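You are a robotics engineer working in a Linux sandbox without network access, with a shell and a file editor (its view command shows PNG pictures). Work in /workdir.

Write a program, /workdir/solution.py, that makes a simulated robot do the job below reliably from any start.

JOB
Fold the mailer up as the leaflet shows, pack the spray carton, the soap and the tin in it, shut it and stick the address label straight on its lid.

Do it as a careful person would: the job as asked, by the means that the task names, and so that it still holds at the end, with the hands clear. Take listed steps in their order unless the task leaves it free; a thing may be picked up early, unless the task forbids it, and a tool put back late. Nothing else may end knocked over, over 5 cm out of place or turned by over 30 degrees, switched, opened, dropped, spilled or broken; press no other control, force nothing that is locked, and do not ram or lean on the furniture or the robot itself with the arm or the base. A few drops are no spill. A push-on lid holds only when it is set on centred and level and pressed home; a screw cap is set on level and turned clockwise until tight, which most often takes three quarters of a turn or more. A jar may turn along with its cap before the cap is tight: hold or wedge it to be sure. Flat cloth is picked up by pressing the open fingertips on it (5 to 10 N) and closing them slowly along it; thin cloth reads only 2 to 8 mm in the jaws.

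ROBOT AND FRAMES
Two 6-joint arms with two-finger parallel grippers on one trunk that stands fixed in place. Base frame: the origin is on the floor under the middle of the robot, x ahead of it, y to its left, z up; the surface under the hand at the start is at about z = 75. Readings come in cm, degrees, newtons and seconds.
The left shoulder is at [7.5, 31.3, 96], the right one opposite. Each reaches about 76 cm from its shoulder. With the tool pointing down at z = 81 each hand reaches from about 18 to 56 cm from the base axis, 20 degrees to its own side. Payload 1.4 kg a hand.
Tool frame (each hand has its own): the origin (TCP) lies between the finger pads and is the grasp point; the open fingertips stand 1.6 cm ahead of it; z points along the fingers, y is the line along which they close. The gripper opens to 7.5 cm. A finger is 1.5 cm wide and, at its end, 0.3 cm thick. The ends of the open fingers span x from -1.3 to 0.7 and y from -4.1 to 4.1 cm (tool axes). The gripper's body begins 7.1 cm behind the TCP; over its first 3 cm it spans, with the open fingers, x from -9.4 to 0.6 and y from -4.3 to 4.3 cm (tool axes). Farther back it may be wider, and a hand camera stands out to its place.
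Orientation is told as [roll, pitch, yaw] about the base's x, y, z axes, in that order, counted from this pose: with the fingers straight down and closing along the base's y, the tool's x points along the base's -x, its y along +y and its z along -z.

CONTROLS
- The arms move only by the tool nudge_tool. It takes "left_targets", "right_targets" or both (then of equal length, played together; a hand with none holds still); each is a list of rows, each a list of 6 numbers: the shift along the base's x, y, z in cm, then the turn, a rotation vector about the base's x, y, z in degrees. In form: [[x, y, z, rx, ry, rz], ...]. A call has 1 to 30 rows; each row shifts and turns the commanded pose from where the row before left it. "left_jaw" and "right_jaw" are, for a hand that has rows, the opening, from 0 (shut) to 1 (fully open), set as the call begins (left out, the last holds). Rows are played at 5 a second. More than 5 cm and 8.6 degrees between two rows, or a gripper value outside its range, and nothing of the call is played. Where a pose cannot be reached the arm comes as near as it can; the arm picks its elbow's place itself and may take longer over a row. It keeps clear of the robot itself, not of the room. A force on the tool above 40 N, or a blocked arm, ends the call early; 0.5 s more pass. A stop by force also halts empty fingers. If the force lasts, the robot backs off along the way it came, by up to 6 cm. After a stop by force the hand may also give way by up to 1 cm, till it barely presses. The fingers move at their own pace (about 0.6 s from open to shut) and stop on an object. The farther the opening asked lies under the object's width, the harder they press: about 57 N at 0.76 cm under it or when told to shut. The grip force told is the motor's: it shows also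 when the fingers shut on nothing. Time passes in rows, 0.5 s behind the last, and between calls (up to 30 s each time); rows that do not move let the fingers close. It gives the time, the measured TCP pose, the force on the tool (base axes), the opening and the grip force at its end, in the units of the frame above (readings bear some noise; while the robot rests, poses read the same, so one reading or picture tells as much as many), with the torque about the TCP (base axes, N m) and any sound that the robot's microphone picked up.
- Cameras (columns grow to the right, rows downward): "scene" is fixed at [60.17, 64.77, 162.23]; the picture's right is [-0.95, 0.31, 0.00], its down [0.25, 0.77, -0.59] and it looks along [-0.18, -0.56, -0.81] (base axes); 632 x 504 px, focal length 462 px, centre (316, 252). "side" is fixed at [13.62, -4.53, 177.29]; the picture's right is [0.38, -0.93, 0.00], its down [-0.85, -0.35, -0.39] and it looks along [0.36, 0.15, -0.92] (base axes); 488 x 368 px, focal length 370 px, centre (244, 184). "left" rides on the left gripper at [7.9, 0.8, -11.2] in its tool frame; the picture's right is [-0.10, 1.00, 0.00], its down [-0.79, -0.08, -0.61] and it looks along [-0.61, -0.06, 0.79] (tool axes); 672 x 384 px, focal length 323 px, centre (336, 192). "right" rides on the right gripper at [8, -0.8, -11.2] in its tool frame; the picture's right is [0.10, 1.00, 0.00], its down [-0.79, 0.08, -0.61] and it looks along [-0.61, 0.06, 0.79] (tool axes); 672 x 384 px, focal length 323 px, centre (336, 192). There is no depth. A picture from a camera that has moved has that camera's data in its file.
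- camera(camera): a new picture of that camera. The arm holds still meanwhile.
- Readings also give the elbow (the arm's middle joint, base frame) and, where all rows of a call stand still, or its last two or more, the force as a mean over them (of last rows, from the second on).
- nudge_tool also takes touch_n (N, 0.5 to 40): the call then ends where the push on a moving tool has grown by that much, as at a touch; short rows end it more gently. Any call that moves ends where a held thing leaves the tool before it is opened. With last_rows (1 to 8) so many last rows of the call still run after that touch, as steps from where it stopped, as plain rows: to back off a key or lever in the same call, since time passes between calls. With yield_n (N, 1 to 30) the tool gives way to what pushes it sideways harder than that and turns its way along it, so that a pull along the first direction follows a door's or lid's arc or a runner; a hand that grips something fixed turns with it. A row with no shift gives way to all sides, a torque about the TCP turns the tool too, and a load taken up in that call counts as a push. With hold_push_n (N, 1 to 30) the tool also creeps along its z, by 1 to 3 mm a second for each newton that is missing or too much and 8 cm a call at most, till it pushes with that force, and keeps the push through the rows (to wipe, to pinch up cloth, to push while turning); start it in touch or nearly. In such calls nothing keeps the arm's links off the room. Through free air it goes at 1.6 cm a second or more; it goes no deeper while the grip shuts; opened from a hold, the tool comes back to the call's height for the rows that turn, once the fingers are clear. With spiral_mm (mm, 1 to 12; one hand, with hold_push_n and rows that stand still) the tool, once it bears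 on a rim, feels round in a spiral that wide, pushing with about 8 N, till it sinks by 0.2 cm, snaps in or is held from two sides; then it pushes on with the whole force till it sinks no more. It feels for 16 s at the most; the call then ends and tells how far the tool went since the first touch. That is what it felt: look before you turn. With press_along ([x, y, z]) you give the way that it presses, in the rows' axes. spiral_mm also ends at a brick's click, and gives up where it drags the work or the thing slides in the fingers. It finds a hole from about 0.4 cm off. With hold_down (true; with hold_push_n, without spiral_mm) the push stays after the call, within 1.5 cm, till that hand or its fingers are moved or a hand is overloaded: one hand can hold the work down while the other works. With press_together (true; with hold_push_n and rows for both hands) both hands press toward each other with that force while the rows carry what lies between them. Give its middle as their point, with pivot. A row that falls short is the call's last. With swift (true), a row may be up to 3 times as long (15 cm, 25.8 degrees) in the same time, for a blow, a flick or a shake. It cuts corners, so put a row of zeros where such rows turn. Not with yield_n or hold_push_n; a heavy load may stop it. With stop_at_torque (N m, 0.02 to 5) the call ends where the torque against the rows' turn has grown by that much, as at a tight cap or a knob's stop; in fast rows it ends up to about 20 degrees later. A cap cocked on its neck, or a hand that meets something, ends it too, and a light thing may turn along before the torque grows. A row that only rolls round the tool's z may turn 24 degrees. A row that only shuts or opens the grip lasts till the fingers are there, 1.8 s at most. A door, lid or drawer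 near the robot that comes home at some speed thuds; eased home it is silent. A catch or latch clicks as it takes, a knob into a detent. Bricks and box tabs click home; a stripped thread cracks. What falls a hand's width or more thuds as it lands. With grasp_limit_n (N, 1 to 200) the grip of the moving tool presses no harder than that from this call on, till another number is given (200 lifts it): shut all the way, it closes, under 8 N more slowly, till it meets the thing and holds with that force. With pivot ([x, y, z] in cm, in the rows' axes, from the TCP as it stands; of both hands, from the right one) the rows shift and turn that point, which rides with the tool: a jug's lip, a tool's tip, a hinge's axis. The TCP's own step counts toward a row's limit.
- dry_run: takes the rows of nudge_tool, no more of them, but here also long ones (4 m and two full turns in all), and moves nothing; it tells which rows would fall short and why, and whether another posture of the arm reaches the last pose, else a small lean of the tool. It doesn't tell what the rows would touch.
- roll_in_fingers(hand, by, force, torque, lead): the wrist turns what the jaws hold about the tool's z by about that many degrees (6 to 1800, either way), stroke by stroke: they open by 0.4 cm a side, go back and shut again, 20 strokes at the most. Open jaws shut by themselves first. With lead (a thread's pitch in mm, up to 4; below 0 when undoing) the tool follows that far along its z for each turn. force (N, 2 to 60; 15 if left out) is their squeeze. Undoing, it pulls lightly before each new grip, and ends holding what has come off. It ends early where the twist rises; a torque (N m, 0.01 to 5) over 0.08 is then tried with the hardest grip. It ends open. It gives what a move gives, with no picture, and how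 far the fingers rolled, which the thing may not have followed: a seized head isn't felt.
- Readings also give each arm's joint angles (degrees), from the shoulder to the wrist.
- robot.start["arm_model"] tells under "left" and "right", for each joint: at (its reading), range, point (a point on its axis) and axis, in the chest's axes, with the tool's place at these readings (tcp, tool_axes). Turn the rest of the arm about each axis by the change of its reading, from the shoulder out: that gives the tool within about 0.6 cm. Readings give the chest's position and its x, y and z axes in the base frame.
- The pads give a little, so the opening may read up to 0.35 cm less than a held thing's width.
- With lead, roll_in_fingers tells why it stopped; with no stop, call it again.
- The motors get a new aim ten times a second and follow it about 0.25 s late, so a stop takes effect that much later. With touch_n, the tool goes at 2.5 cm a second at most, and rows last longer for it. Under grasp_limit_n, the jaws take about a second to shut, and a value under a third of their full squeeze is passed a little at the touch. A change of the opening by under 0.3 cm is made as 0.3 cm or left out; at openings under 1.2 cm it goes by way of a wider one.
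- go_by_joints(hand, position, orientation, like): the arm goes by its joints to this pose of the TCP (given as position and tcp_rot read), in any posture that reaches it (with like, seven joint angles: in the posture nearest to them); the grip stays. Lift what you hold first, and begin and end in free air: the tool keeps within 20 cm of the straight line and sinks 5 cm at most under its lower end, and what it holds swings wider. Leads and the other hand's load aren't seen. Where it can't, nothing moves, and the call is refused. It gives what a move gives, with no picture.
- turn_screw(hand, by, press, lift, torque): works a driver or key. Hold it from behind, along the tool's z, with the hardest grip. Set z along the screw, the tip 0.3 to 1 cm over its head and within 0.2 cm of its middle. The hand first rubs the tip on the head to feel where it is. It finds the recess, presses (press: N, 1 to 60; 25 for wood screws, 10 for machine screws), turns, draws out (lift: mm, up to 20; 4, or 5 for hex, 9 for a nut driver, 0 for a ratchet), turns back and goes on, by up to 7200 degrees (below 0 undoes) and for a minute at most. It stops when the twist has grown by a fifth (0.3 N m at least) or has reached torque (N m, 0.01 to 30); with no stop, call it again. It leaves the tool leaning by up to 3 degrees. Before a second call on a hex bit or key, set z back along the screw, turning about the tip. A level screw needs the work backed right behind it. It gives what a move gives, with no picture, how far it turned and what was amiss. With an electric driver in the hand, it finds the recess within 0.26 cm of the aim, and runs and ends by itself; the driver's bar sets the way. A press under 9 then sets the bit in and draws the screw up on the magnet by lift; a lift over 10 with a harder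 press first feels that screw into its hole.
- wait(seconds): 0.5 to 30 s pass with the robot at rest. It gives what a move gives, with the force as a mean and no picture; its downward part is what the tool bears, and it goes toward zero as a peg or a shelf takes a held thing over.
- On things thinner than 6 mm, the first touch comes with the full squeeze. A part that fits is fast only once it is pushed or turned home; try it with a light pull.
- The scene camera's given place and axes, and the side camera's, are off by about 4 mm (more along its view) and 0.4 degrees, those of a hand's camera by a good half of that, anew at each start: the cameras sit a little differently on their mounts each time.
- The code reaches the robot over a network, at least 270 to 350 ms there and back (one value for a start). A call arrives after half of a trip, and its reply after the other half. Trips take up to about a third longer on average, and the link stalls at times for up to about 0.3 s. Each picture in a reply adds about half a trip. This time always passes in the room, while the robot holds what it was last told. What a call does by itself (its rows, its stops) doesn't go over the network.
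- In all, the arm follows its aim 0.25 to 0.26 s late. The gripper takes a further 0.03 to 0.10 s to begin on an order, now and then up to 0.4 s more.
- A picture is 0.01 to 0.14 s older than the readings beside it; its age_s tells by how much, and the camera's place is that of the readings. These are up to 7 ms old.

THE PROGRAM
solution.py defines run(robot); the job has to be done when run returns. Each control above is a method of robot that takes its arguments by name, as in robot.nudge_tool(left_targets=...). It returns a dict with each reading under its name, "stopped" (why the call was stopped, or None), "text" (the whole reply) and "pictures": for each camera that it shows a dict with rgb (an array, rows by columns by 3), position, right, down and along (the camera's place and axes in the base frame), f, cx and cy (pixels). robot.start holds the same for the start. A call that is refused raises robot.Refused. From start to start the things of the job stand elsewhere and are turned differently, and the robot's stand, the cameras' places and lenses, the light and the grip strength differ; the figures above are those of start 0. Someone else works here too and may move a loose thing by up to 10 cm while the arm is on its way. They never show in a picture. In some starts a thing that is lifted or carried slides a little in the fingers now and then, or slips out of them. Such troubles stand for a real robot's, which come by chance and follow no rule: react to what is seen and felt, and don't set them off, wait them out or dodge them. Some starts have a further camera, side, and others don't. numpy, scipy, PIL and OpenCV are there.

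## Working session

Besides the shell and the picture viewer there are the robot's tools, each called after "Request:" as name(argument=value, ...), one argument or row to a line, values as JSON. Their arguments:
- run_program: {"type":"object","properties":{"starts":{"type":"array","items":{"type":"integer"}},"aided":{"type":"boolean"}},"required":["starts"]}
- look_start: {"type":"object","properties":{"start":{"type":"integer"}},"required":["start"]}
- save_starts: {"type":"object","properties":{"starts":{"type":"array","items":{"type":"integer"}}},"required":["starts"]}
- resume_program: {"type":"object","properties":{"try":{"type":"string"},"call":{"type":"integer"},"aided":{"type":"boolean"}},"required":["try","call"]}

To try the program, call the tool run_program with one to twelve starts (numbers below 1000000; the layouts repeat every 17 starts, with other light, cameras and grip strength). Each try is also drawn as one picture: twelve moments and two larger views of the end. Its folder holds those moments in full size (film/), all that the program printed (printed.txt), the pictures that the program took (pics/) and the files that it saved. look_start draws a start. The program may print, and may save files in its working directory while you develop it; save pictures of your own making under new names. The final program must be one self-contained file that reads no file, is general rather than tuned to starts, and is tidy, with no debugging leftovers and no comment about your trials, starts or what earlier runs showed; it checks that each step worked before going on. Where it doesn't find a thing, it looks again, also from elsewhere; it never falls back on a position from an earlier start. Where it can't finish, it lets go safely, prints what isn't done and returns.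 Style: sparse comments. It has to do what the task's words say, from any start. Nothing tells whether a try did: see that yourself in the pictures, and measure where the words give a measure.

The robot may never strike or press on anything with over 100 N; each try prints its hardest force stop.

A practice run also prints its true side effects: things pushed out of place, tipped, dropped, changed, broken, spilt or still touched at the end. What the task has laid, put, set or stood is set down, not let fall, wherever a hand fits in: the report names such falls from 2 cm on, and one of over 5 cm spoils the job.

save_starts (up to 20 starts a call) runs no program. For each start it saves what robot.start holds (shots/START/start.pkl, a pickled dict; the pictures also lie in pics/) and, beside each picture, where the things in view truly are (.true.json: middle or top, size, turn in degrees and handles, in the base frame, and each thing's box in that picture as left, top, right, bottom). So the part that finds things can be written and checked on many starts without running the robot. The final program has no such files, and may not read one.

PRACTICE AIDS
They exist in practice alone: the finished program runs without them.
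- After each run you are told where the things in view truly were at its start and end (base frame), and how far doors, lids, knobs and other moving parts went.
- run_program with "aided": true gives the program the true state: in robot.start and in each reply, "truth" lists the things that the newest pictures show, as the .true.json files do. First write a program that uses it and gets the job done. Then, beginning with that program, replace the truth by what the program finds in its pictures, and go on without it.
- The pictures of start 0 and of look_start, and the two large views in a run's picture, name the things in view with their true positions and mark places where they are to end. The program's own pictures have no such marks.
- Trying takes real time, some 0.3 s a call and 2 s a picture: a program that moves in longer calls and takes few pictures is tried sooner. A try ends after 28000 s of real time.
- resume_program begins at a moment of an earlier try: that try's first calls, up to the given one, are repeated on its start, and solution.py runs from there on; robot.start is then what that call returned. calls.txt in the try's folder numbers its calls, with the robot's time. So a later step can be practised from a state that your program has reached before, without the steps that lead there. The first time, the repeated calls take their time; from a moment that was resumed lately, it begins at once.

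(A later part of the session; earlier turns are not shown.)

```bash
cd /workdir; cat dev/src/e_fold.py
```

```text
def torque(angle,length):
    """What it takes to bend a fresh crease, in N cm."""
    return .03*length*min(angle,13+.43*(angle-13))

class Flap:
    """Poses for raising a flat panel with the outer finger, which pushes on its cut edge and then on its underside."""
    GAP=5
    def __init__(s,u,v,depth): s.side,s.hinge,s.depth=int(np.sign(v)),vec(u,v,.15),depth
    def at(s,angle,radius,tilt=8,along=0,across=0,lift=0,down=0):
        out=s.side*Y; Q,T=spin(s.side*X,angle),spin(s.side*X,-tilt)
        return s.hinge+Q@(out*radius+(lift-.15)*Z)-T@out*s.GAP/2,T@tool(0,6),Q@(across*Z-along*out)-down*Z

def on_front(side,inward,v,radius=4.3,push=(0,0),out=30):
    """A pose with the jaws across the front wall while that leans out a little."""
    return vec(-5.64,side*v,.15)+spin(Y,-11)@vec(inward,0,radius),tool(-90*side,11,-out*side),vec(push[0],push[1]*side,0)
def on_back_ear(side,wall,du,down=0,back=0):
    R=tool(0,du)
    return vec(5.64,9.4*side,.15)+spin(Y,-wall)@vec(4.4,0,3.2)-R[:,2]*back,R,-down*Z
def on_back_ears(*way): return {h:[on_back_ear(side,*point) for point in way] for side,h in HAND.items()}
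def on_inner_wall(outer,top,inner,along):
    """The v and z of a point on the outer face of the inner side wall."""
    def way(angle): return vec(cosd(angle),sind(angle))
    return vec(9.83,.15)+6.9*way(outer)+.68*way(outer+top)+along*way(outer+top+inner)+.2*way(outer+top+inner-90)
def astride(side,z,down=0,out=0): return vec(3,9.5*side,z),tool(0,45),vec(0,out*side,-down)

class Folder(Arranger):
    """Makes the open box out of the flat mailer."""
    def pick_edge(s,flap):
        """Catch a flat panel's cut edge on a fingertip, by friction."""
        h,r=HAND[flap.side],flap.depth
        for _ in range(4):
            s.hover(h,flap.at(0,r+1.1,lift=8),jaw=flap.GAP); s.locate(hands=[h])
            s.hover(h,flap.at(0,r+1.1,lift=3),flap.at(0,r+1.1,lift=1.2))
            s.go(h,flap.at(0,r+1.1,down=4),flap.at(0,r-.2,along=3.5,down=4),flap.at(0,r,along=8.5,down=4),step=.5,still=1)
            s.go(h,flap.at(0,r,along=8.5,down=2),flap.at(0,r,along=8.5),flap.at(8,r,along=8.5,across=1),step=.2)
            if s.lag(h)[1]*flap.side>-2.2: return
            s.go(h,flap.at(0,r,lift=2.5))
    def raise_flaps(s,side):
        """Bend up the end of a side panel, so that a finger fits under it later, and fold the back ear."""
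        h,other=HAND[side],HAND[-side]; inner,top,ear=('inner',side),('top',side),('back ear',side)
        def raised(): return s.mailer[inner]+s.mailer[top]>12
        for _ in range(4):
            if raised() and s.mailer[ear]>72: return
            s.press(other,vec(7,-3.5*side,.3),tool(0,20,30*side),20)
            if not raised():
                flap=Flap(1,17.1*side,6.9); r=flap.depth; s.pick_edge(flap)
                s.go(h,*[flap.at(a,r,along=9,across=1.5) for a in (20,30,40,50,58)],step=.8)
                p,R,force=flap.at(62,r,along=9,across=1.5); s.go(h,(p-s.lag(h)*[0,1,1],R,force),step=.8)
                s.go(h,flap.at(45,r,along=2),flap.at(30,r+1),flap.at(35,r+3),step=1.5)
                s.mailer.pose.update({inner:20,top:5})
            if s.mailer[ear]<=72:
                flap=Flap(8.5,9.48*side,5.12); r=flap.depth
                if s.mailer[ear]<9:
                    s.pick_edge(flap); s.go(h,*[flap.at(a,r,along=9,across=1.5) for a in (18,28,38)],step=.6)
                    s.go(h,flap.at(25,r,along=3),flap.at(15,r+1),step=1)
                else: s.hover(h,flap.at(0,r+1.5,15,lift=9),flap.at(15,r+1),jaw=flap.GAP)
                s.go(h,flap.at(3,r+1.3,28),flap.at(0,r+.8,30,down=1),step=1)
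                s.go(h,flap.at(0,r-.6,30,2,down=1),flap.at(15,r-1,30,2,1),*[flap.at(a,3.8,30,1,torque(a,6.3)/3.8) for a in (30,45,65)],step=.7)
                over=[flap.at(a,3.8,np.interp(a,[90,150],[28,18]),0,torque(a,6.3)/3.8,-.15) for a in np.linspace(80,172,8)]
                s.go(h,*over,flap.at(176,3.8,18,0,12,-.15),step=1.2,still=3)
                s.go(h,*[flap.at(a,r,20) for a,r in ((172,3.8),(150,3.8),(120,4),(90,4.5),(80,8))],step=1.5)
            s.withdraw(other); s.park(); s.locate({inner:(0,20,36),ear:(0,90,102)})
        raise Failed('the flaps did not stay up')
    def crease_front(s):
        """Tip the mailer by a back ear, take the front wall from below, stand it up and crease it."""
        h,other,v='right','left',-5.5
        def finger(p,du,out,gap,force=ZERO):
            R=tool(90,du,out); return vec(*p)-R[:,1]*gap/2,R,force
        def wall(angle,radius,out,du,share,along=0):
            Q=spin(Y,angle); return finger(vec(-5.64,v,.15)+Q@vec(-radius,0,-.2),du,out,5,Q@vec(along*share,0,share*torque(angle,19)/radius))
        def tipped(angle): return on_back_ear(1,back-angle,26-angle)
        back=s.take_back_ears(26,1); s.go(other,*[tipped(a) for a in (7,14,21)],step=1,turn=3,still=1)
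        s.hover(h,finger((-12.9,v,13),5,15,7.5),finger((-12.9,v,8),15,15,7.5),jaw=7.5)
        s.go(h,finger((-12.8,v,4.7),20,15,7.5),finger((-10.9,v,3.8),20,15,7.5),step=1)
        s.play({h:[s.aim(h)],other:[tipped(21),tipped(11)]},jaw={h:0},step=.5,turn=2,grasp_limit_n=30)
        if not s.pinch(h,30): return False
        s.grip(other,3); s.withdraw(other,6)
        s.go(h,finger((-5.64,v,5.6),0,25,0),step=1,turn=4); s.go(h,finger((-5.64,v,3.2),0,25,0),step=1)
        s.locate({'front':88}); s.press(other,vec(1.5,5,.3),tool(-90,0,-30),18); s.locate()
        s.go(h,wall(85,3.6,28,3,.3),wall(80,5.9,30,12,.6,-3),jaw=5,brace=other,step=1)
        s.go(h,*[wall(a,5.7,30,10,1.1) for a in (90,105,118,127)],brace=other,step=1); s.wait(20)
        s.go(h,*[wall(a,5.7,30,10,share) for a,share in ((115,.7),(100,.3),(80,0))],on_front(-1,0,4.5),brace=other,step=1.5)
        return True
    def fold_front_ear(s,side):
        """Sweep a front ear round and pinch it flat on the wall, which the other hand holds."""
        h,other=HAND[side],HAND[-side]
        def finger(inward,v,gap=5.4,radius=4.3,push=(0,0)): return on_front(side,inward-gap/2,v,radius,push,34)
        s.hover(h,finger(-2.2,16,radius=11),jaw=5.4); s.locate({'front':79}); s.hover(h,finger(-2.2,13.5))
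        s.go(h,*[finger(n,v,push=F) for n,v,F in ((0,13.5,(.5,0)),(2,13.1,(1.5,-.5)),(3.3,11.9,(1.5,-1)),(3.4,10.2,(.5,-2)))],step=1,brace=other)
        s.go(h,finger(3.3,9.8,4.2,push=(0,-2)),finger(3.3,7.8,4.2,push=(0,-3)),jaw=4.2,step=.7,brace=other,grasp_limit_n=200)
        s.go(h,finger(.1,7,0),jaw=0,step=.3,brace=other,grasp_limit_n=30)
        if not s.pinch(h,30) or s.gap(h)<.42: return False
        s.bear_down(h,10); s.mailer.pose['front ear',side]=168; s.leave_front(-side)
        return True
    def leave_front(s,side):
        h=HAND[side]; v=abs(s.aim(h)[0][1])
        s.go(h,on_front(side,0,v),on_front(side,1,v),jaw=4.2,step=.4,grasp_limit_n=200)
        s.go(h,on_front(side,1,v+1,8.5),on_front(side,1,v+3,12))
    def fold_front(s):
        """Crease the front wall and fold both its ears, each hand holding the wall for the other."""
        s.locate({'front':(0,s.mailer['front'],90),**{('front ear',side):(0,s.mailer['front ear',side],115) for side in SIDES}})
        if s.mailer['front']>50: s.hover('right',on_front(-1,0,7,12),on_front(-1,-.4,4.5),jaw=5)
        elif not s.crease_front(): return False
        if not s.pinch('right',40): return False
        if s.aim('left')[0][2]<2: s.withdraw('left',10)
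        s.go('right',s.aim('right')); s.bear_down('right',10)
        if not (s.fold_front_ear(1) and s.fold_front_ear(-1)): return False
        s.locate({('front ear',1):103}); s.press('left',vec(1,5,.3),tool(-90,0,-30),18); s.leave_front(-1); s.withdraw('left',10); s.park()
        mailer=s.locate({'front':(30,68,90),**{('front ear',side):(0,103,115) for side in SIDES}})
        return mailer['front']>50 and min(mailer['front ear',side] for side in SIDES)>55
    def take_back_ears(s,du,*sides):
        """Pinch back ears, and tell the angle of the back wall."""
        def above(wall,du,back): return {HAND[side]:[on_back_ear(side,wall,du,0,back)] for side in sides}
        for _ in range(4):
            s.play(above(s.mailer['back'],du+10,8),jaw=4,step=3.5,turn=8,free=True); was=s.origin
            wall=s.locate(hands=[HAND[side] for side in sides])['back']
            if norm(s.origin-was)>2: continue
            s.play(above(wall,du+2,3),free=True); s.play(above(wall,du,0),step=1.5,free=True)
            if all([s.pinch(HAND[side]) for side in sides]): return wall
            s.play(above(wall,du,0),jaw=4,still=3)
        raise Failed('the back ears could not be taken')
    def leave_back_ear(s,side):
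        h=HAND[side]; s.go(h,s.aim(h),step=.7); s.grip(h,3.5); p,R=s.aim(h)
        s.go(h,p+vec(-2,0,5),(p+vec(-2,7*side,9),tool(0,20,-20*side)))
    def raise_back(s,goal,end):
        """Turn the back wall up by both its ears, stroke by stroke, and slide the mailer to a place meanwhile."""
        def stroke(last):
            s.play(on_back_ears(*[(a,du+a-wall,max(a-68,0)*.33) for a in np.linspace(wall,last,6)]),turn=5,still=1)
            return last,du+last-wall
        du=np.clip(s.mailer['back']-25,17,28); wall=s.take_back_ears(du,*SIDES)
        while wall<58 or du>wall-36:
            wall=stroke(max(wall,min(wall+39,62)))[0]; du=max(17,wall-38)
            for side,h in HAND.items():
                s.grip(h,2); s.go(h,on_back_ear(side,wall,du),turn=8,still=1); s.grip(h,0)
        wall,du=stroke(max(wall,72)); s.carry(goal,*SIDES); stroke(end); s.mailer.pose['back']=91
    def crease_back(s):
        s.raise_back((WORK_X,s.creasing[1]),96); s.wait(12)
        s.play(on_back_ears((85,47,4),(70,32,1),(58,22)),turn=5)
        s.play(on_back_ears((58,22)),jaw=3.5,still=2); s.play(on_back_ears((58,26,0,7))); s.park()
        return s.locate({'back':(0,52,90)})['back']>33
    def lay_bar(s):
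        """Stand the back wall up, lay the open left fingers on the ears and close them to draw the front wall up."""
        h,other='left','right'; R=tool(90,0,-45)
        def at(u,z,force=ZERO): return vec(u,4,z-.45),R,force
        def front_finger(): return s.tip(h)[0]-s.gap(h)/2
        s.raise_back(s.rolling,92); s.go(other,s.aim(other)); s.grip(other,2)
        s.go(other,(s.aim(other)[0]+vec(1,0,.9),tool(0,48)),still=1); s.grip(other,0); s.bear_down(other,14); s.leave_back_ear(1)
        s.go(h,(vec(-7,15,15),tool(0,20,-30)),jaw=7.5,step=3,turn=8); front=s.locate({'back':90})['front']
        corner,_,z=vec(-5.64,0,.15)+spin(Y,front)@vec(-6.56,0,2.6); gap=min(2.3-corner,7.5); u=corner+.5+gap/2
        s.hover(h,(vec(-5,10,14),tool(70,10,-35)),at(u,11),at(u,z+1.2),jaw=gap)
        s.go(h,at(u,z+.1),at(u,z-.2,vec(1,0,-7)),step=.4,still=1)
        travel=.117*max(88.5-front,1); goal=front_finger()+travel; push=1
        while goal-front_finger()>.2 and gap>4:
            stride=np.clip(goal-front_finger(),.35,.8); t=np.clip(1-(goal-front_finger()-stride)/travel,0,1)
            gap-=stride; u+=stride/2; push=np.clip(push-3*s.lag(h)[0],-2,4)
            s.go(h,at(u,z+(6.7-z)*t,vec(push,0,-10-5*t)),jaw=gap,step=.4,still=1)
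        s.go(h,at(u,6.7,vec(push-1,0,-18))); s.leave_back_ear(-1)
    def lift_bar(s):
        p=s.aim('left')[0]
        s.go('left',p,p+vec(-.3,0,1.5),p+vec(-4,0,4),(vec(-6,10,14),tool(70,10,-35)),(vec(-7,15,15),tool(0,20,-30)),step=3,turn=8)
    def bar_walls(s):
        """Hold front and back wall nearly upright with the left hand alone."""
        s.lay_bar(); s.go('right',(vec(-.5,-17,14),tool(90,5,15)),vec(-.5,-13,14),jaw=0,step=3,turn=8)
        if s.ease_walls(): return True
        s.lift_bar(); s.park(); s.wait(5); s.locate({'front':(36,68,90),'back':(24,46,90)})
        return False
    def ease_walls(s):
        """Spread and shift the fingers till both walls lean out just enough for the side wall's top."""
        h='left'; p,R=s.arms[h].goal; gap,push=s.gap(h),(s.axes.T@s.arms[h].force)[0]
        def hold(**options): s.go(h,(s.local(p),s.axes.T@R,vec(push,0,-18)),**options)
        def beyond(): return (s.tip(h)[0]-.04*push-goal)*way
        for slack in (2.4,2.7,3.1,3.1,3.1,3.1,3.1):
            mailer=s.locate({'front':(66,87,90),'back':(42,87,90)}); front,back=mailer['front'],mailer['back']
            if min(front,back)<70: break
            if max(abs(front-87.3),abs(back-86.7))<slack: return True
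            if abs(front+back-174)>2.8:
                gap=np.clip(gap+(front+back-174)/8.2,3.6,7.2); hold(jaw=gap,still=2,grasp_limit_n=200); continue
            way=np.sign(back-front); goal=s.tip(h)[0]-.04*push+.045*(back-front)
            while beyond()<-.04 and push*way<10:
                push+=.7*way; hold(still=1)
            push-=(2.5+5*np.clip(beyond(),0,.6))*way; hold()
        return 83.5<min(front,back) and max(front,back)<91
    def unbar(s):
        s.lift_bar(); s.locate(); s.go('right',astride(-1,s.tip('right')[2],2)); s.carry(s.packing,-1); s.bear_down('right',8); s.locate()
    def roll_wall(s,side):
        """Lift a side panel, roll it over the ears and pinch it down till its tabs click into the base."""
        h=HAND[side]
        def finger(at,out,gap=0,push=(0,0),u=-.5,du=25):
            R=tool(0,du,-out*side); return vec(u,at[0]*side,at[1])+R[:,1]*side*gap/2,R,vec(0,push[0]*side,push[1])
        def under(angles,out,depth): return finger(on_inner_wall(*angles,6.6)+vec(.5,0)-depth*vec(sind(out-16),cosd(out-16)),out)
        s.hover(h,finger((26,9),30),finger((26,1.2),38),jaw=0)
        for angle in (32,38,44):
            s.go(h,finger((23.3,.7),38),under((0,8,angle),38,2.2),step=.8,still=1); s.go(h,under((3,11,42),38,4.8),step=1.2,still=1)
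            if s.lag(h)[1]*side<2.2: break
            s.go(h,finger((26,1),38))
        else: raise Failed('the side panel could not be lifted')
        s.go(h,under((26,10,34),34,4.8),finger(on_inner_wall(45,10,33,2.2),27),finger(on_inner_wall(62,10,33,2.5),20),step=1.2)
        s.go(h,finger(on_inner_wall(74,11,36,2.9),20,7.5),jaw=7.5,step=.6,grasp_limit_n=200)
        s.go(h,finger((7.2,9.6),18,7.5,(-1,-1)),finger((5.8,8.5),17,7.5,(-1,-2)),finger((4.8,7.1),15,7.5,(0,-2)),step=1)
        s.go(h,finger((4.6,5.5),8,5.8,(0,-2)),jaw=5.8,step=.5); s.go(h,finger((5.4,4.3),3,4.6,(0,-2)),jaw=4.6,step=.5)
        s.go(h,finger((6.3,3.6),0,3.8,(0,-1),3,45),jaw=3.8,step=.8,turn=5)
        s.go(h,astride(side,3.2),jaw=0,step=.3,grasp_limit_n=7,still=3); s.grip(h,0,7)
    def seat_wall(s,side):
        """Squeeze the wall to draw its tabs over their slots, slacken the grip and push till they click."""
        h=HAND[side]; arm=s.arms[h]; s.heard=''
        for _ in range(9):
            s.go(h,astride(side,3.2))
            if s.grip(h,0)>1: s.grip(h,2.4); s.go(h,astride(side,2.8)); s.grip(h,0)
            s.go(h,astride(side,3.2,0,3),jaw=0,grasp_limit_n=3,still=4)
            arm.contact=vec(.5,0,-8.7); s.go(h,astride(side,2,5,3),astride(side,2,19,3),step=.4,still=3)
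            clicked='click' in s.heard
            if clicked: s.grip(h,1.3); s.go(h,astride(side,2,21),jaw=1.3,still=1)
            else: s.go(h,astride(side,2,5)); s.grip(h,2.4); s.go(h,astride(side,2,10,-2),astride(side,2,19,-3),step=.4,still=2)
            s.go(h,astride(side,2.2,8),jaw=2.4); arm.contact=ZERO
            if clicked: break
        s.grip(h,0,30)
        if 'click' not in s.heard: raise Failed('the tabs did not click home')
        creases={(name,side):90 for name in ('outer','top','inner','front ear','back ear')}
        s.mailer.pose.update(creases,front=87,back=87); s.firm|={*creases,'front','back'}
    def carry(s,goal,*sides):
        """Slide the mailer to a place with the hands that hold it."""
        shift,turn=s.local(vec(*goal,TABLE)),-s.mailer['yaw']; ways={}
        for h in map(HAND.get,sides):
            (p,R),force=s.aim(h),s.axes.T@s.arms[h].force; push=-.5*force[2]*unit(rz(turn)@p+shift-p)
            ways[h]=[(rz(turn*t)@p+shift*t,rz(turn*t)@R,force+push) for t in np.linspace(0,1,5)]
            ways[h]+=[ways[h][-1]]*2+[(*ways[h][-1][:2],force)]
        s.play(ways,step=.8,turn=3,still=1); s.adopt(s.mailer.posed(dict(x=goal[0],y=goal[1],yaw=0)))
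    def leave_walls(s,goal=None):
        s.play({h:[(s.tip(h),tool(0,45),-2*Z)] for h in s.arms}); s.carry(goal or s.packing,*SIDES); s.play({h:[s.aim(h)] for h in s.arms},jaw=2.6,still=2,grasp_limit_n=200)
        s.play({h:[s.aim(h)[0]+vec(-2,0,3),(s.aim(h)[0]+vec(-4,0,8),tool(0,35)),(vec(-5,14*side,13),tool(0,20))] for side,h in HAND.items()})
        s.park(); s.locate()
    def place_box(s,goal):
        """Take the open box by its side walls and slide it to a place, unless it stands there."""
        for _ in range(3):
            if norm(s.origin[:2]-goal)<1.5 and abs(s.mailer['yaw'])<4: return
            s.play({h:[(vec(-4,12*side,12),tool(0,30))] for side,h in HAND.items()},jaw=4.5,step=3.5,turn=8,free=True); s.locate()
            s.play({h:[(vec(-1.5,9.5*side,9),tool(0,45)),vec(1,9.5*side,4.5)] for side,h in HAND.items()},step=1.5,free=True)
            for h in s.arms: s.grip(h,0,25)
            s.leave_walls(goal)
        raise Failed('the box would not slide')
```

```bash
cd /workdir; cat dev/src/f_shut.py dev/src/g_label.py dev/src/h_job.py; cat /tmp/stub.py; cat /tmp/ed.py; cat /tmp/scan.sh /tmp/seg.sh
```

```text
def on_lid(lid,tuck,along,v,off=.2):
    """A point off the outside of the lid (along below 0) or of its tuck flap, counted from the crease between them."""
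    corner=vec(5.64,v,7.04)+spin(Y,-lid)@Z*10.97
    return corner+spin(Y,-lid-(tuck if along>0 else 0))@vec(off,0,along)

class Closer(Packer):
    """Folds the lid's flaps and shuts it."""
    def hold_lid(s,side):
        h=HAND[side]; R=tool(-90*side,0,-52*side); p=vec(5.64,3.4*side,16.8)
        s.hover(h,(vec(3,20*side,19),R),vec(5.64,11*side,19.5),jaw=5); s.go(h,vec(5.64,6*side,18.7),p,step=1.5,free=True)
        if not s.pinch(h): return False
        s.bear_down(h,6); return True
    def leave_lid(s,side):
        h=HAND[side]; s.go(h,s.aim(h)); s.grip(h,4.7); s.go(h,vec(5.64,6*side,18.7),vec(5.64,11*side,19.5),vec(7,19*side,19))
    def fold_wing(s,side):
        """Sweep a wing round with one finger and squeeze it toward the lid, which the other hand holds."""
        h,other=HAND[side],HAND[-side]; R=tool(-90*side,0,-55*side); r=4.2
        def finger(angle,gap=4.7,share=1,radius=r):
            Q=rz(side*angle); force=Q@X*-share*torque(max(angle,0),10)/radius*vec(angle<90,1,0)
            return vec(5.64,8.7*side,13.6)+Q@vec(.2,radius*side,0)+X*gap/2,R,force
        s.hover(h,finger(-12,radius=10),finger(-20),jaw=4.7)
        s.go(h,*[finger(a) for a in (0,20,40,60,80,100,115)],step=.8,still=1,brace=other)
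        for a in (138,163):
            gap=r*sind(a)-.2*cosd(a)+.15; s.go(h,finger(a,gap),jaw=gap,step=.6,still=1,brace=other)
        s.go(h,finger(163,7.5,0)[0]-X*(7.5-gap),jaw=7.5,step=1,brace=other,still=1)
        s.go(h,s.aim(h)[0]+9*side*Y,vec(3,18*side,18)); s.mailer.pose['wing',side]=87
    def fold_wings(s):
        for side in SIDES:
            if not s.hold_lid(-side): return False
            if side<0: s.leave_lid(side)
            s.locate(); s.fold_wing(side); s.locate()
        s.leave_lid(1); s.park(); mailer=s.locate({('wing',side):(0,87,105) for side in SIDES})
        return min(mailer['wing',side] for side in SIDES)>70
    def crease_tuck(s):
        """Pinch the tuck flap and turn it down, bending the lid back, while the other hand holds the front wall."""
        h,other='right','left'; spot=vec(-5.64,5.5,5.6)
        def pinch(lid,tuck,share=1,back=0):
            R=tool(90,lid+tuck,40); force=(torque(tuck,16.6)+torque(-lid,17.4))/11*share
            return on_lid(lid,tuck,4.5,-2,0)-R[:,2]*back,R,spin(Y,-lid)@X*force
        s.hover(other,(vec(-5,17,15),tool(-90,0,-45)),spot+vec(0,2,5),jaw=4); s.go(other,spot,step=1.5,free=True)
        if not s.pinch(other): return False
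        s.bear_down(other,8); mailer=s.locate(); lid,tuck=(mailer['lid'],mailer['tuck']) if mailer['tuck']>15 else (0,0)
        s.hover(h,(vec(3,-17,22),pinch(0,15)[1]),pinch(lid,tuck+4,0,6),jaw=4.5); s.go(h,pinch(lid,tuck,0),step=1.5)
        if not s.pinch(h): return False
        s.go(h,*[pinch(0,a) for a in np.linspace(tuck,70,8)[1:]],turn=5,still=1,brace=other)
        for a in (15,30,45): s.go(h,pinch(7-a,71+a),pinch(-a,78+a),step=.7,still=1,brace=other)
        s.wait(15)
        s.go(h,*[pinch(*step) for step in ((-32,108,.6),(-18,92,.3),(-5,76,0),(5,71,-.2))],step=.8,turn=5,still=1,brace=other)
        s.grip(h,3); s.go(h,pinch(3,71,0,4),(vec(-3,-6,24),tool(90,35,25)))
        s.go(other,s.aim(other)); s.grip(other,3.5); s.go(other,spot+vec(0,1,4),vec(-5,17,13)); s.park(1)
        return s.locate({'lid':(-30,-12,12),'tuck':(0,74,96)})['tuck']>50
    def shut(s):
        """Lower the lid with the tuck flap drawn in by the right hand, then press it home with the left."""
        h,other,v='right','left',-4
        def finger(lid,tuck,gap,du=0,down=0):
            R=tool(90,du,35); force=spin(Y,-lid)@X*-torque(lid+12,17.4)/7*(gap<5)-down*Z
            return on_lid(lid,tuck,4.2,v)-R[:,1]*gap/2,R,force
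        def above(du,gap,off):
            R=tool(90,du,35); return on_lid(66,0,-3.5,v,off)+R[:,1]*gap/2,R
        def pressing(lid,force=0,off=.2): return on_lid(lid,0,-3,6,off),tool(-90,0,-35),spin(Y,-lid)@X*-force
        def onward(lid): return min(max(lid,s.mailer['lid']+(lid+8)/3),66)
        p,R,_=finger(s.mailer['lid'],s.mailer['tuck'],5.6,5); s.hover(h,(p+2.5*Z,R),p+Z,jaw=5.6)
        for lid,tuck,down in ((-5,82,1),(3,92,2),(12,103,3)): s.go(h,finger(onward(lid),tuck,5.6,max(onward(lid)-25,0),down),step=.7,still=1)
        s.go(h,finger(onward(22),120,4.4,max(onward(22)-25,0),1),jaw=4.4,step=.6,still=1)
        s.go(h,*[finger(lid,120,4.4,lid-25,1) for lid in map(onward,(30,40,50,57,66))],step=.6,turn=3,still=1)
        s.locate({'lid':68,'tuck':112},[other])
        s.hover(other,pressing(66,0,5),pressing(66,0,1.5),jaw=0); s.go(other,pressing(68,3),step=.5,still=1)
        s.go(h,above(5,5,.7),jaw=5,turn=4,still=1); s.go(h,above(0,6,5),(vec(-3,-20,15),tool(70,0,35)),jaw=6)
        for lid,force in ((77,4),(86,5),(90,10),(90,18)): s.go(other,pressing(lid,force),step=.5,still=1)
        s.wait(15); s.go(other,pressing(90),pressing(90,0,6))
        s.mailer.pose['tuck']=88; s.park()
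        return s.locate({'lid':(18,90,90)})['lid']>82
LABEL_V,LID_TOP,PINCH=-1.9,7.2,2.7

class Sticker(Label):
    """The label off its feeder, placed by the spot where it is pinched."""
    shape=[rectangle(8,6)+PINCH*X]

class Labeller(Closer):
    """Peels the label off its feeder and sticks it on the lid."""
    def label_grasp(s,label):
        """The turn, roll and lean with which the right hand can both pinch the label and lay it on the lid."""
        R,blocks=label.axes(),s.obstacles(Label); p=label.origin()+R@vec(-PINCH,0,7.5); best=(-9,)
        for turn,roll,du in ((turn,roll,du) for du in (62,48) for turn in (0,-20,20,-35,35,-50) for roll in (90,-90)):
            taking,laying=R@rz(turn)@tool(roll,du),s.axes@rz(turn)@tool(roll,68)
            room=min(*s.rooms('right',[(p+R@d,taking) for d in (ZERO,vec(-4,0,3),vec(1.3,0,6))],3,blocks),
                     *s.rooms('right',[(s.world(vec(u,LABEL_V,z)),laying) for u,z in ((-PINCH,12),(-6,9))],3,blocks[:4]))
            best=max(best,(room-abs(turn)/100-(62-du)/30-.2*(roll<0),turn,roll,du))
        if best[0]<-.5: raise Failed('the label is out of reach')
        return best[1:]
    def peel(s):
        """Pinch the label's free end and lift it off the feeder; tell the hand's turn to it, and its roll."""
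        h='right'; s.hover(h,s.aim(h)[0]*[1,1,0]+16*Z)
        for _ in range(4):
            label=s.things[Label]; p=label.origin()+label.axes()@vec(-5,0,15); p[0]=max(p[0],29)
            s.travel(h,p,reaching(-1,p,label['yaw'],15),7.5,s.obstacles(),s.roundabout(h,p),jaw=7.5)
            label=s.find(Label,s.look(h),label); turn,roll,du=s.label_grasp(label)
            R=label.axes()@rz(turn)@tool(roll,du); p=label.origin()+label.axes()@vec(-4-PINCH,0,10.5)
            s.travel(h,p,R,3,s.obstacles(),[[],[p+4*Z],[p+vec(3,0,7)]],jaw=3)
            was,label=label,s.find(Label,s.look(h),label)
            if norm(label.origin()-was.origin())<1.5: break
        s.frame(label['x'],label['y'],label['yaw'])
        s.hover(h,(vec(-2.5-PINCH,0,7.5),rz(turn)@tool(roll,du))); s.go(h,vec(-PINCH,0,7.5),step=1,free=True); s.grip(h,0,20)
        s.go(h,vec(.4-PINCH,0,9.5),step=.5); s.go(h,vec(1.3-PINCH,0,12),vec(1.3-PINCH,0,13.5),step=.7); s.adopt(s.mailer); s.carrier=h
        return turn,roll
    def see_label(s,views,p,pitch):
        """The label near a place of the mailer's frame, or None."""
        x,y,z=s.world(p)-TABLE*Z; spread=dict(x=1,y=1,z=.3,yaw=8,pitch=.1*pitch+1,roll=.25*pitch+.5)
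        fits=[fit(Sticker(x=x,y=y,z=z,yaw=s.mailer['yaw']+turn,pitch=pitch),views,spread) for turn in (0,-14,14)]
        label=max(fits,key=lambda label:label.support[0])
        return label if label.support[0]>25 else None
    def take_label(s):
        """Bring the label over the lid, and turn and shift the hand till the label hangs straight over its place."""
        h,other='right','left'; over=vec(-PINCH,LABEL_V,LID_TOP+4.5)
        for _ in range(3):
            turn,roll=s.peel(); p=s.world(over)
            s.travel(h,p,s.axes@rz(turn)@tool(roll,68),0,s.obstacles(Label),[[],[s.world(vec(0,-14,14))]])
            s.hover(other,(vec(0,13,16),tool(50,5,-25)),(vec(1,3,14.5),tool(85,0,-40)),jaw=7.5); s.locate()
            for _ in range(4):
                label=s.see_label(s.look(other,*s.fixed),s.tip(h),26)
                if label is None: break
                p,R=s.aim(h); miss,skew=(s.local(label.origin())-over)*[1,1,0],heading(s.axes.T@label.axes()@Y)-90
                if norm(miss)<.5 and abs(skew)<1.5: return
                s.go(h,(p-miss,rz(-skew)@R),still=1)
            else: return
            s.carrier=None; s.park(1)
        raise Failed('the label did not come off its feeder')
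    def stick_label(s):
        """Lay the label on the lid, hold its far end down, slide the fingers off it and press it on all over."""
        h,other='right','left'; held=s.aim(h)[0]*[1,1,0]+LID_TOP*Z
        def at(u,z=0,v=0): return vec(u,LABEL_V+v,LID_TOP+z)
        s.go(h,held+vec(.2,0,3),free=True); s.go(h,held+vec(.2,0,2),held+vec(.05,0,1),held+.4*Z,step=.4)
        s.hover(other,at(2,8,12),(at(2,8,15),tool(0,5,-20)),(at(2.3,6,9),tool(-90,0,-35)),at(2.3,5,3),at(2.3,1.5),jaw=0); s.go(other,at(2.3),(at(2.3),None,-8*Z),step=.5,still=2)
        s.go(h,held+.9*Z,jaw=1,still=2,grasp_limit_n=200); s.go(h,held+vec(-1.3,0,.9),step=.3); s.go(h,held+vec(-3.8,0,1.5),step=.6)
        s.carrier=None; s.go(h,vec(-5.5,-11,11),(vec(-4,-20,16),tool(0,10,25)),step=3,turn=8)
        for u in (2.3,0,-2.6):
            s.go(other,s.aim(other)[0],s.aim(other)[0]+1.5*Z,at(u,1.5),jaw=0,step=1); s.go(other,at(u),(at(u),None,-8*Z),step=.6,still=2)
        s.withdraw(other,7); s.park(); s.locate(); label=s.see_label(s.look(*s.arms,*s.fixed),at(-PINCH),0)
        if label is None or abs(label['yaw']-s.mailer['yaw'])>5: raise Failed('the label does not lie straight on the lid')
class Job(Labeller):
    def steps(s):
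        """What is to be done, in order: each part of the job with its steps and their arguments."""
        return [('finding the things',[(s.survey,)]),
                ('making room',[(s.clear_table,),(s.drag,)]),
                ('creasing the mailer',[(s.raise_flaps,1),(s.raise_flaps,-1),(s.insist,s.crease_back),(s.insist,s.fold_front)]),
                ('rolling in the side walls',[(s.insist,s.bar_walls),(s.roll_wall,-1),(s.seat_wall,-1),(s.unbar,),(s.roll_wall,1),(s.seat_wall,1),(s.leave_walls,)]),
                *[(f'packing the {kind.name}',[(s.pack,kind)]) for kind in GOODS],
                ('shutting the lid',[(s.place_box,SHUTTING),(s.insist,s.fold_wings),(s.insist,s.crease_tuck),(s.insist,s.shut)]),
                ('sticking the label on',[(s.take_label,),(s.stick_label,)])]

def run(robot):
    job=Job(robot); parts=job.steps()
    try:
        while parts:
            for step,*arguments in parts[0][1]: step(*arguments)
            parts.pop(0)
        print('The mailer is folded, packed, shut and labelled.')
    except Exception as trouble:
        print(f'Stopped: {trouble}. Not done: {", ".join(name for name,_ in parts)}.')
        with contextlib.suppress(Exception): job.let_go()
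import sys; sys.path.insert(0,'/workdir/dev'); import h
def run(robot):
    h.drive(robot,blind=int(robot.start['pictures']['scene']['rgb'].sum())%2==0)
def sub(f,a,b):
    f='/workdir/dev/src/'+f; t=open(f).read(); assert t.count(a)==1,(f,a,t.count(a)); open(f,'w').write(t.replace(a,b))
def between(f,a,b,new):
    f='/workdir/dev/src/'+f; t=open(f).read(); i=t.index(a); j=t.index(b,i) if b else len(t); open(f,'w').write(t[:i]+new+t[j:])
#!/bin/bash
for d in /workdir/runs/$1_*; do echo "## $(basename $d) $(grep -c 'no side' $d/o.txt)b | $(grep -E 'L1[67][0-9] .*\| F ' $d/o.txt | sed -E 's/.*\| F //' | tr '\n' ';') | lab $(grep ' label' $d/o.txt | tail -1 | sed -E 's/.*true //; s/array//; s/  */ /g')"; grep -E '!!|let go|EXC' $d/o.txt | grep -v heard | sed -E 's/; the commanded pose.*//; s/  */ /g' | cut -c1-190 | head -${2:-8}; grep '^== ' $d/o.txt | grep -v 'let go\|no side' | sed -E 's/^== (insist )?([a-z_A-Z]+).* call ([0-9]+).*/\2 \3/' | awk '{if(NR>1)printf "%s:%d ",substr(n,1,7),$2-c; n=$1;c=$2}END{print ""}'; done
#!/bin/bash
awk -v a=$3 -v b=$4 '{ if (match($0,/^#[0-9]+|@[0-9]+ |call [0-9]+|!! [0-9]+/)) { s=substr($0,RSTART,RLENGTH); gsub(/[^0-9]/,"",s); n=s+0 } if(n>=a&&n<=b) print }' /workdir/runs/$1_start$2/o.txt | sed -E 's/  */ /g; s/\[ /[/g; s/ \]/]/g; s/\.( |\])/\1/g' | cut -c1-190
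```

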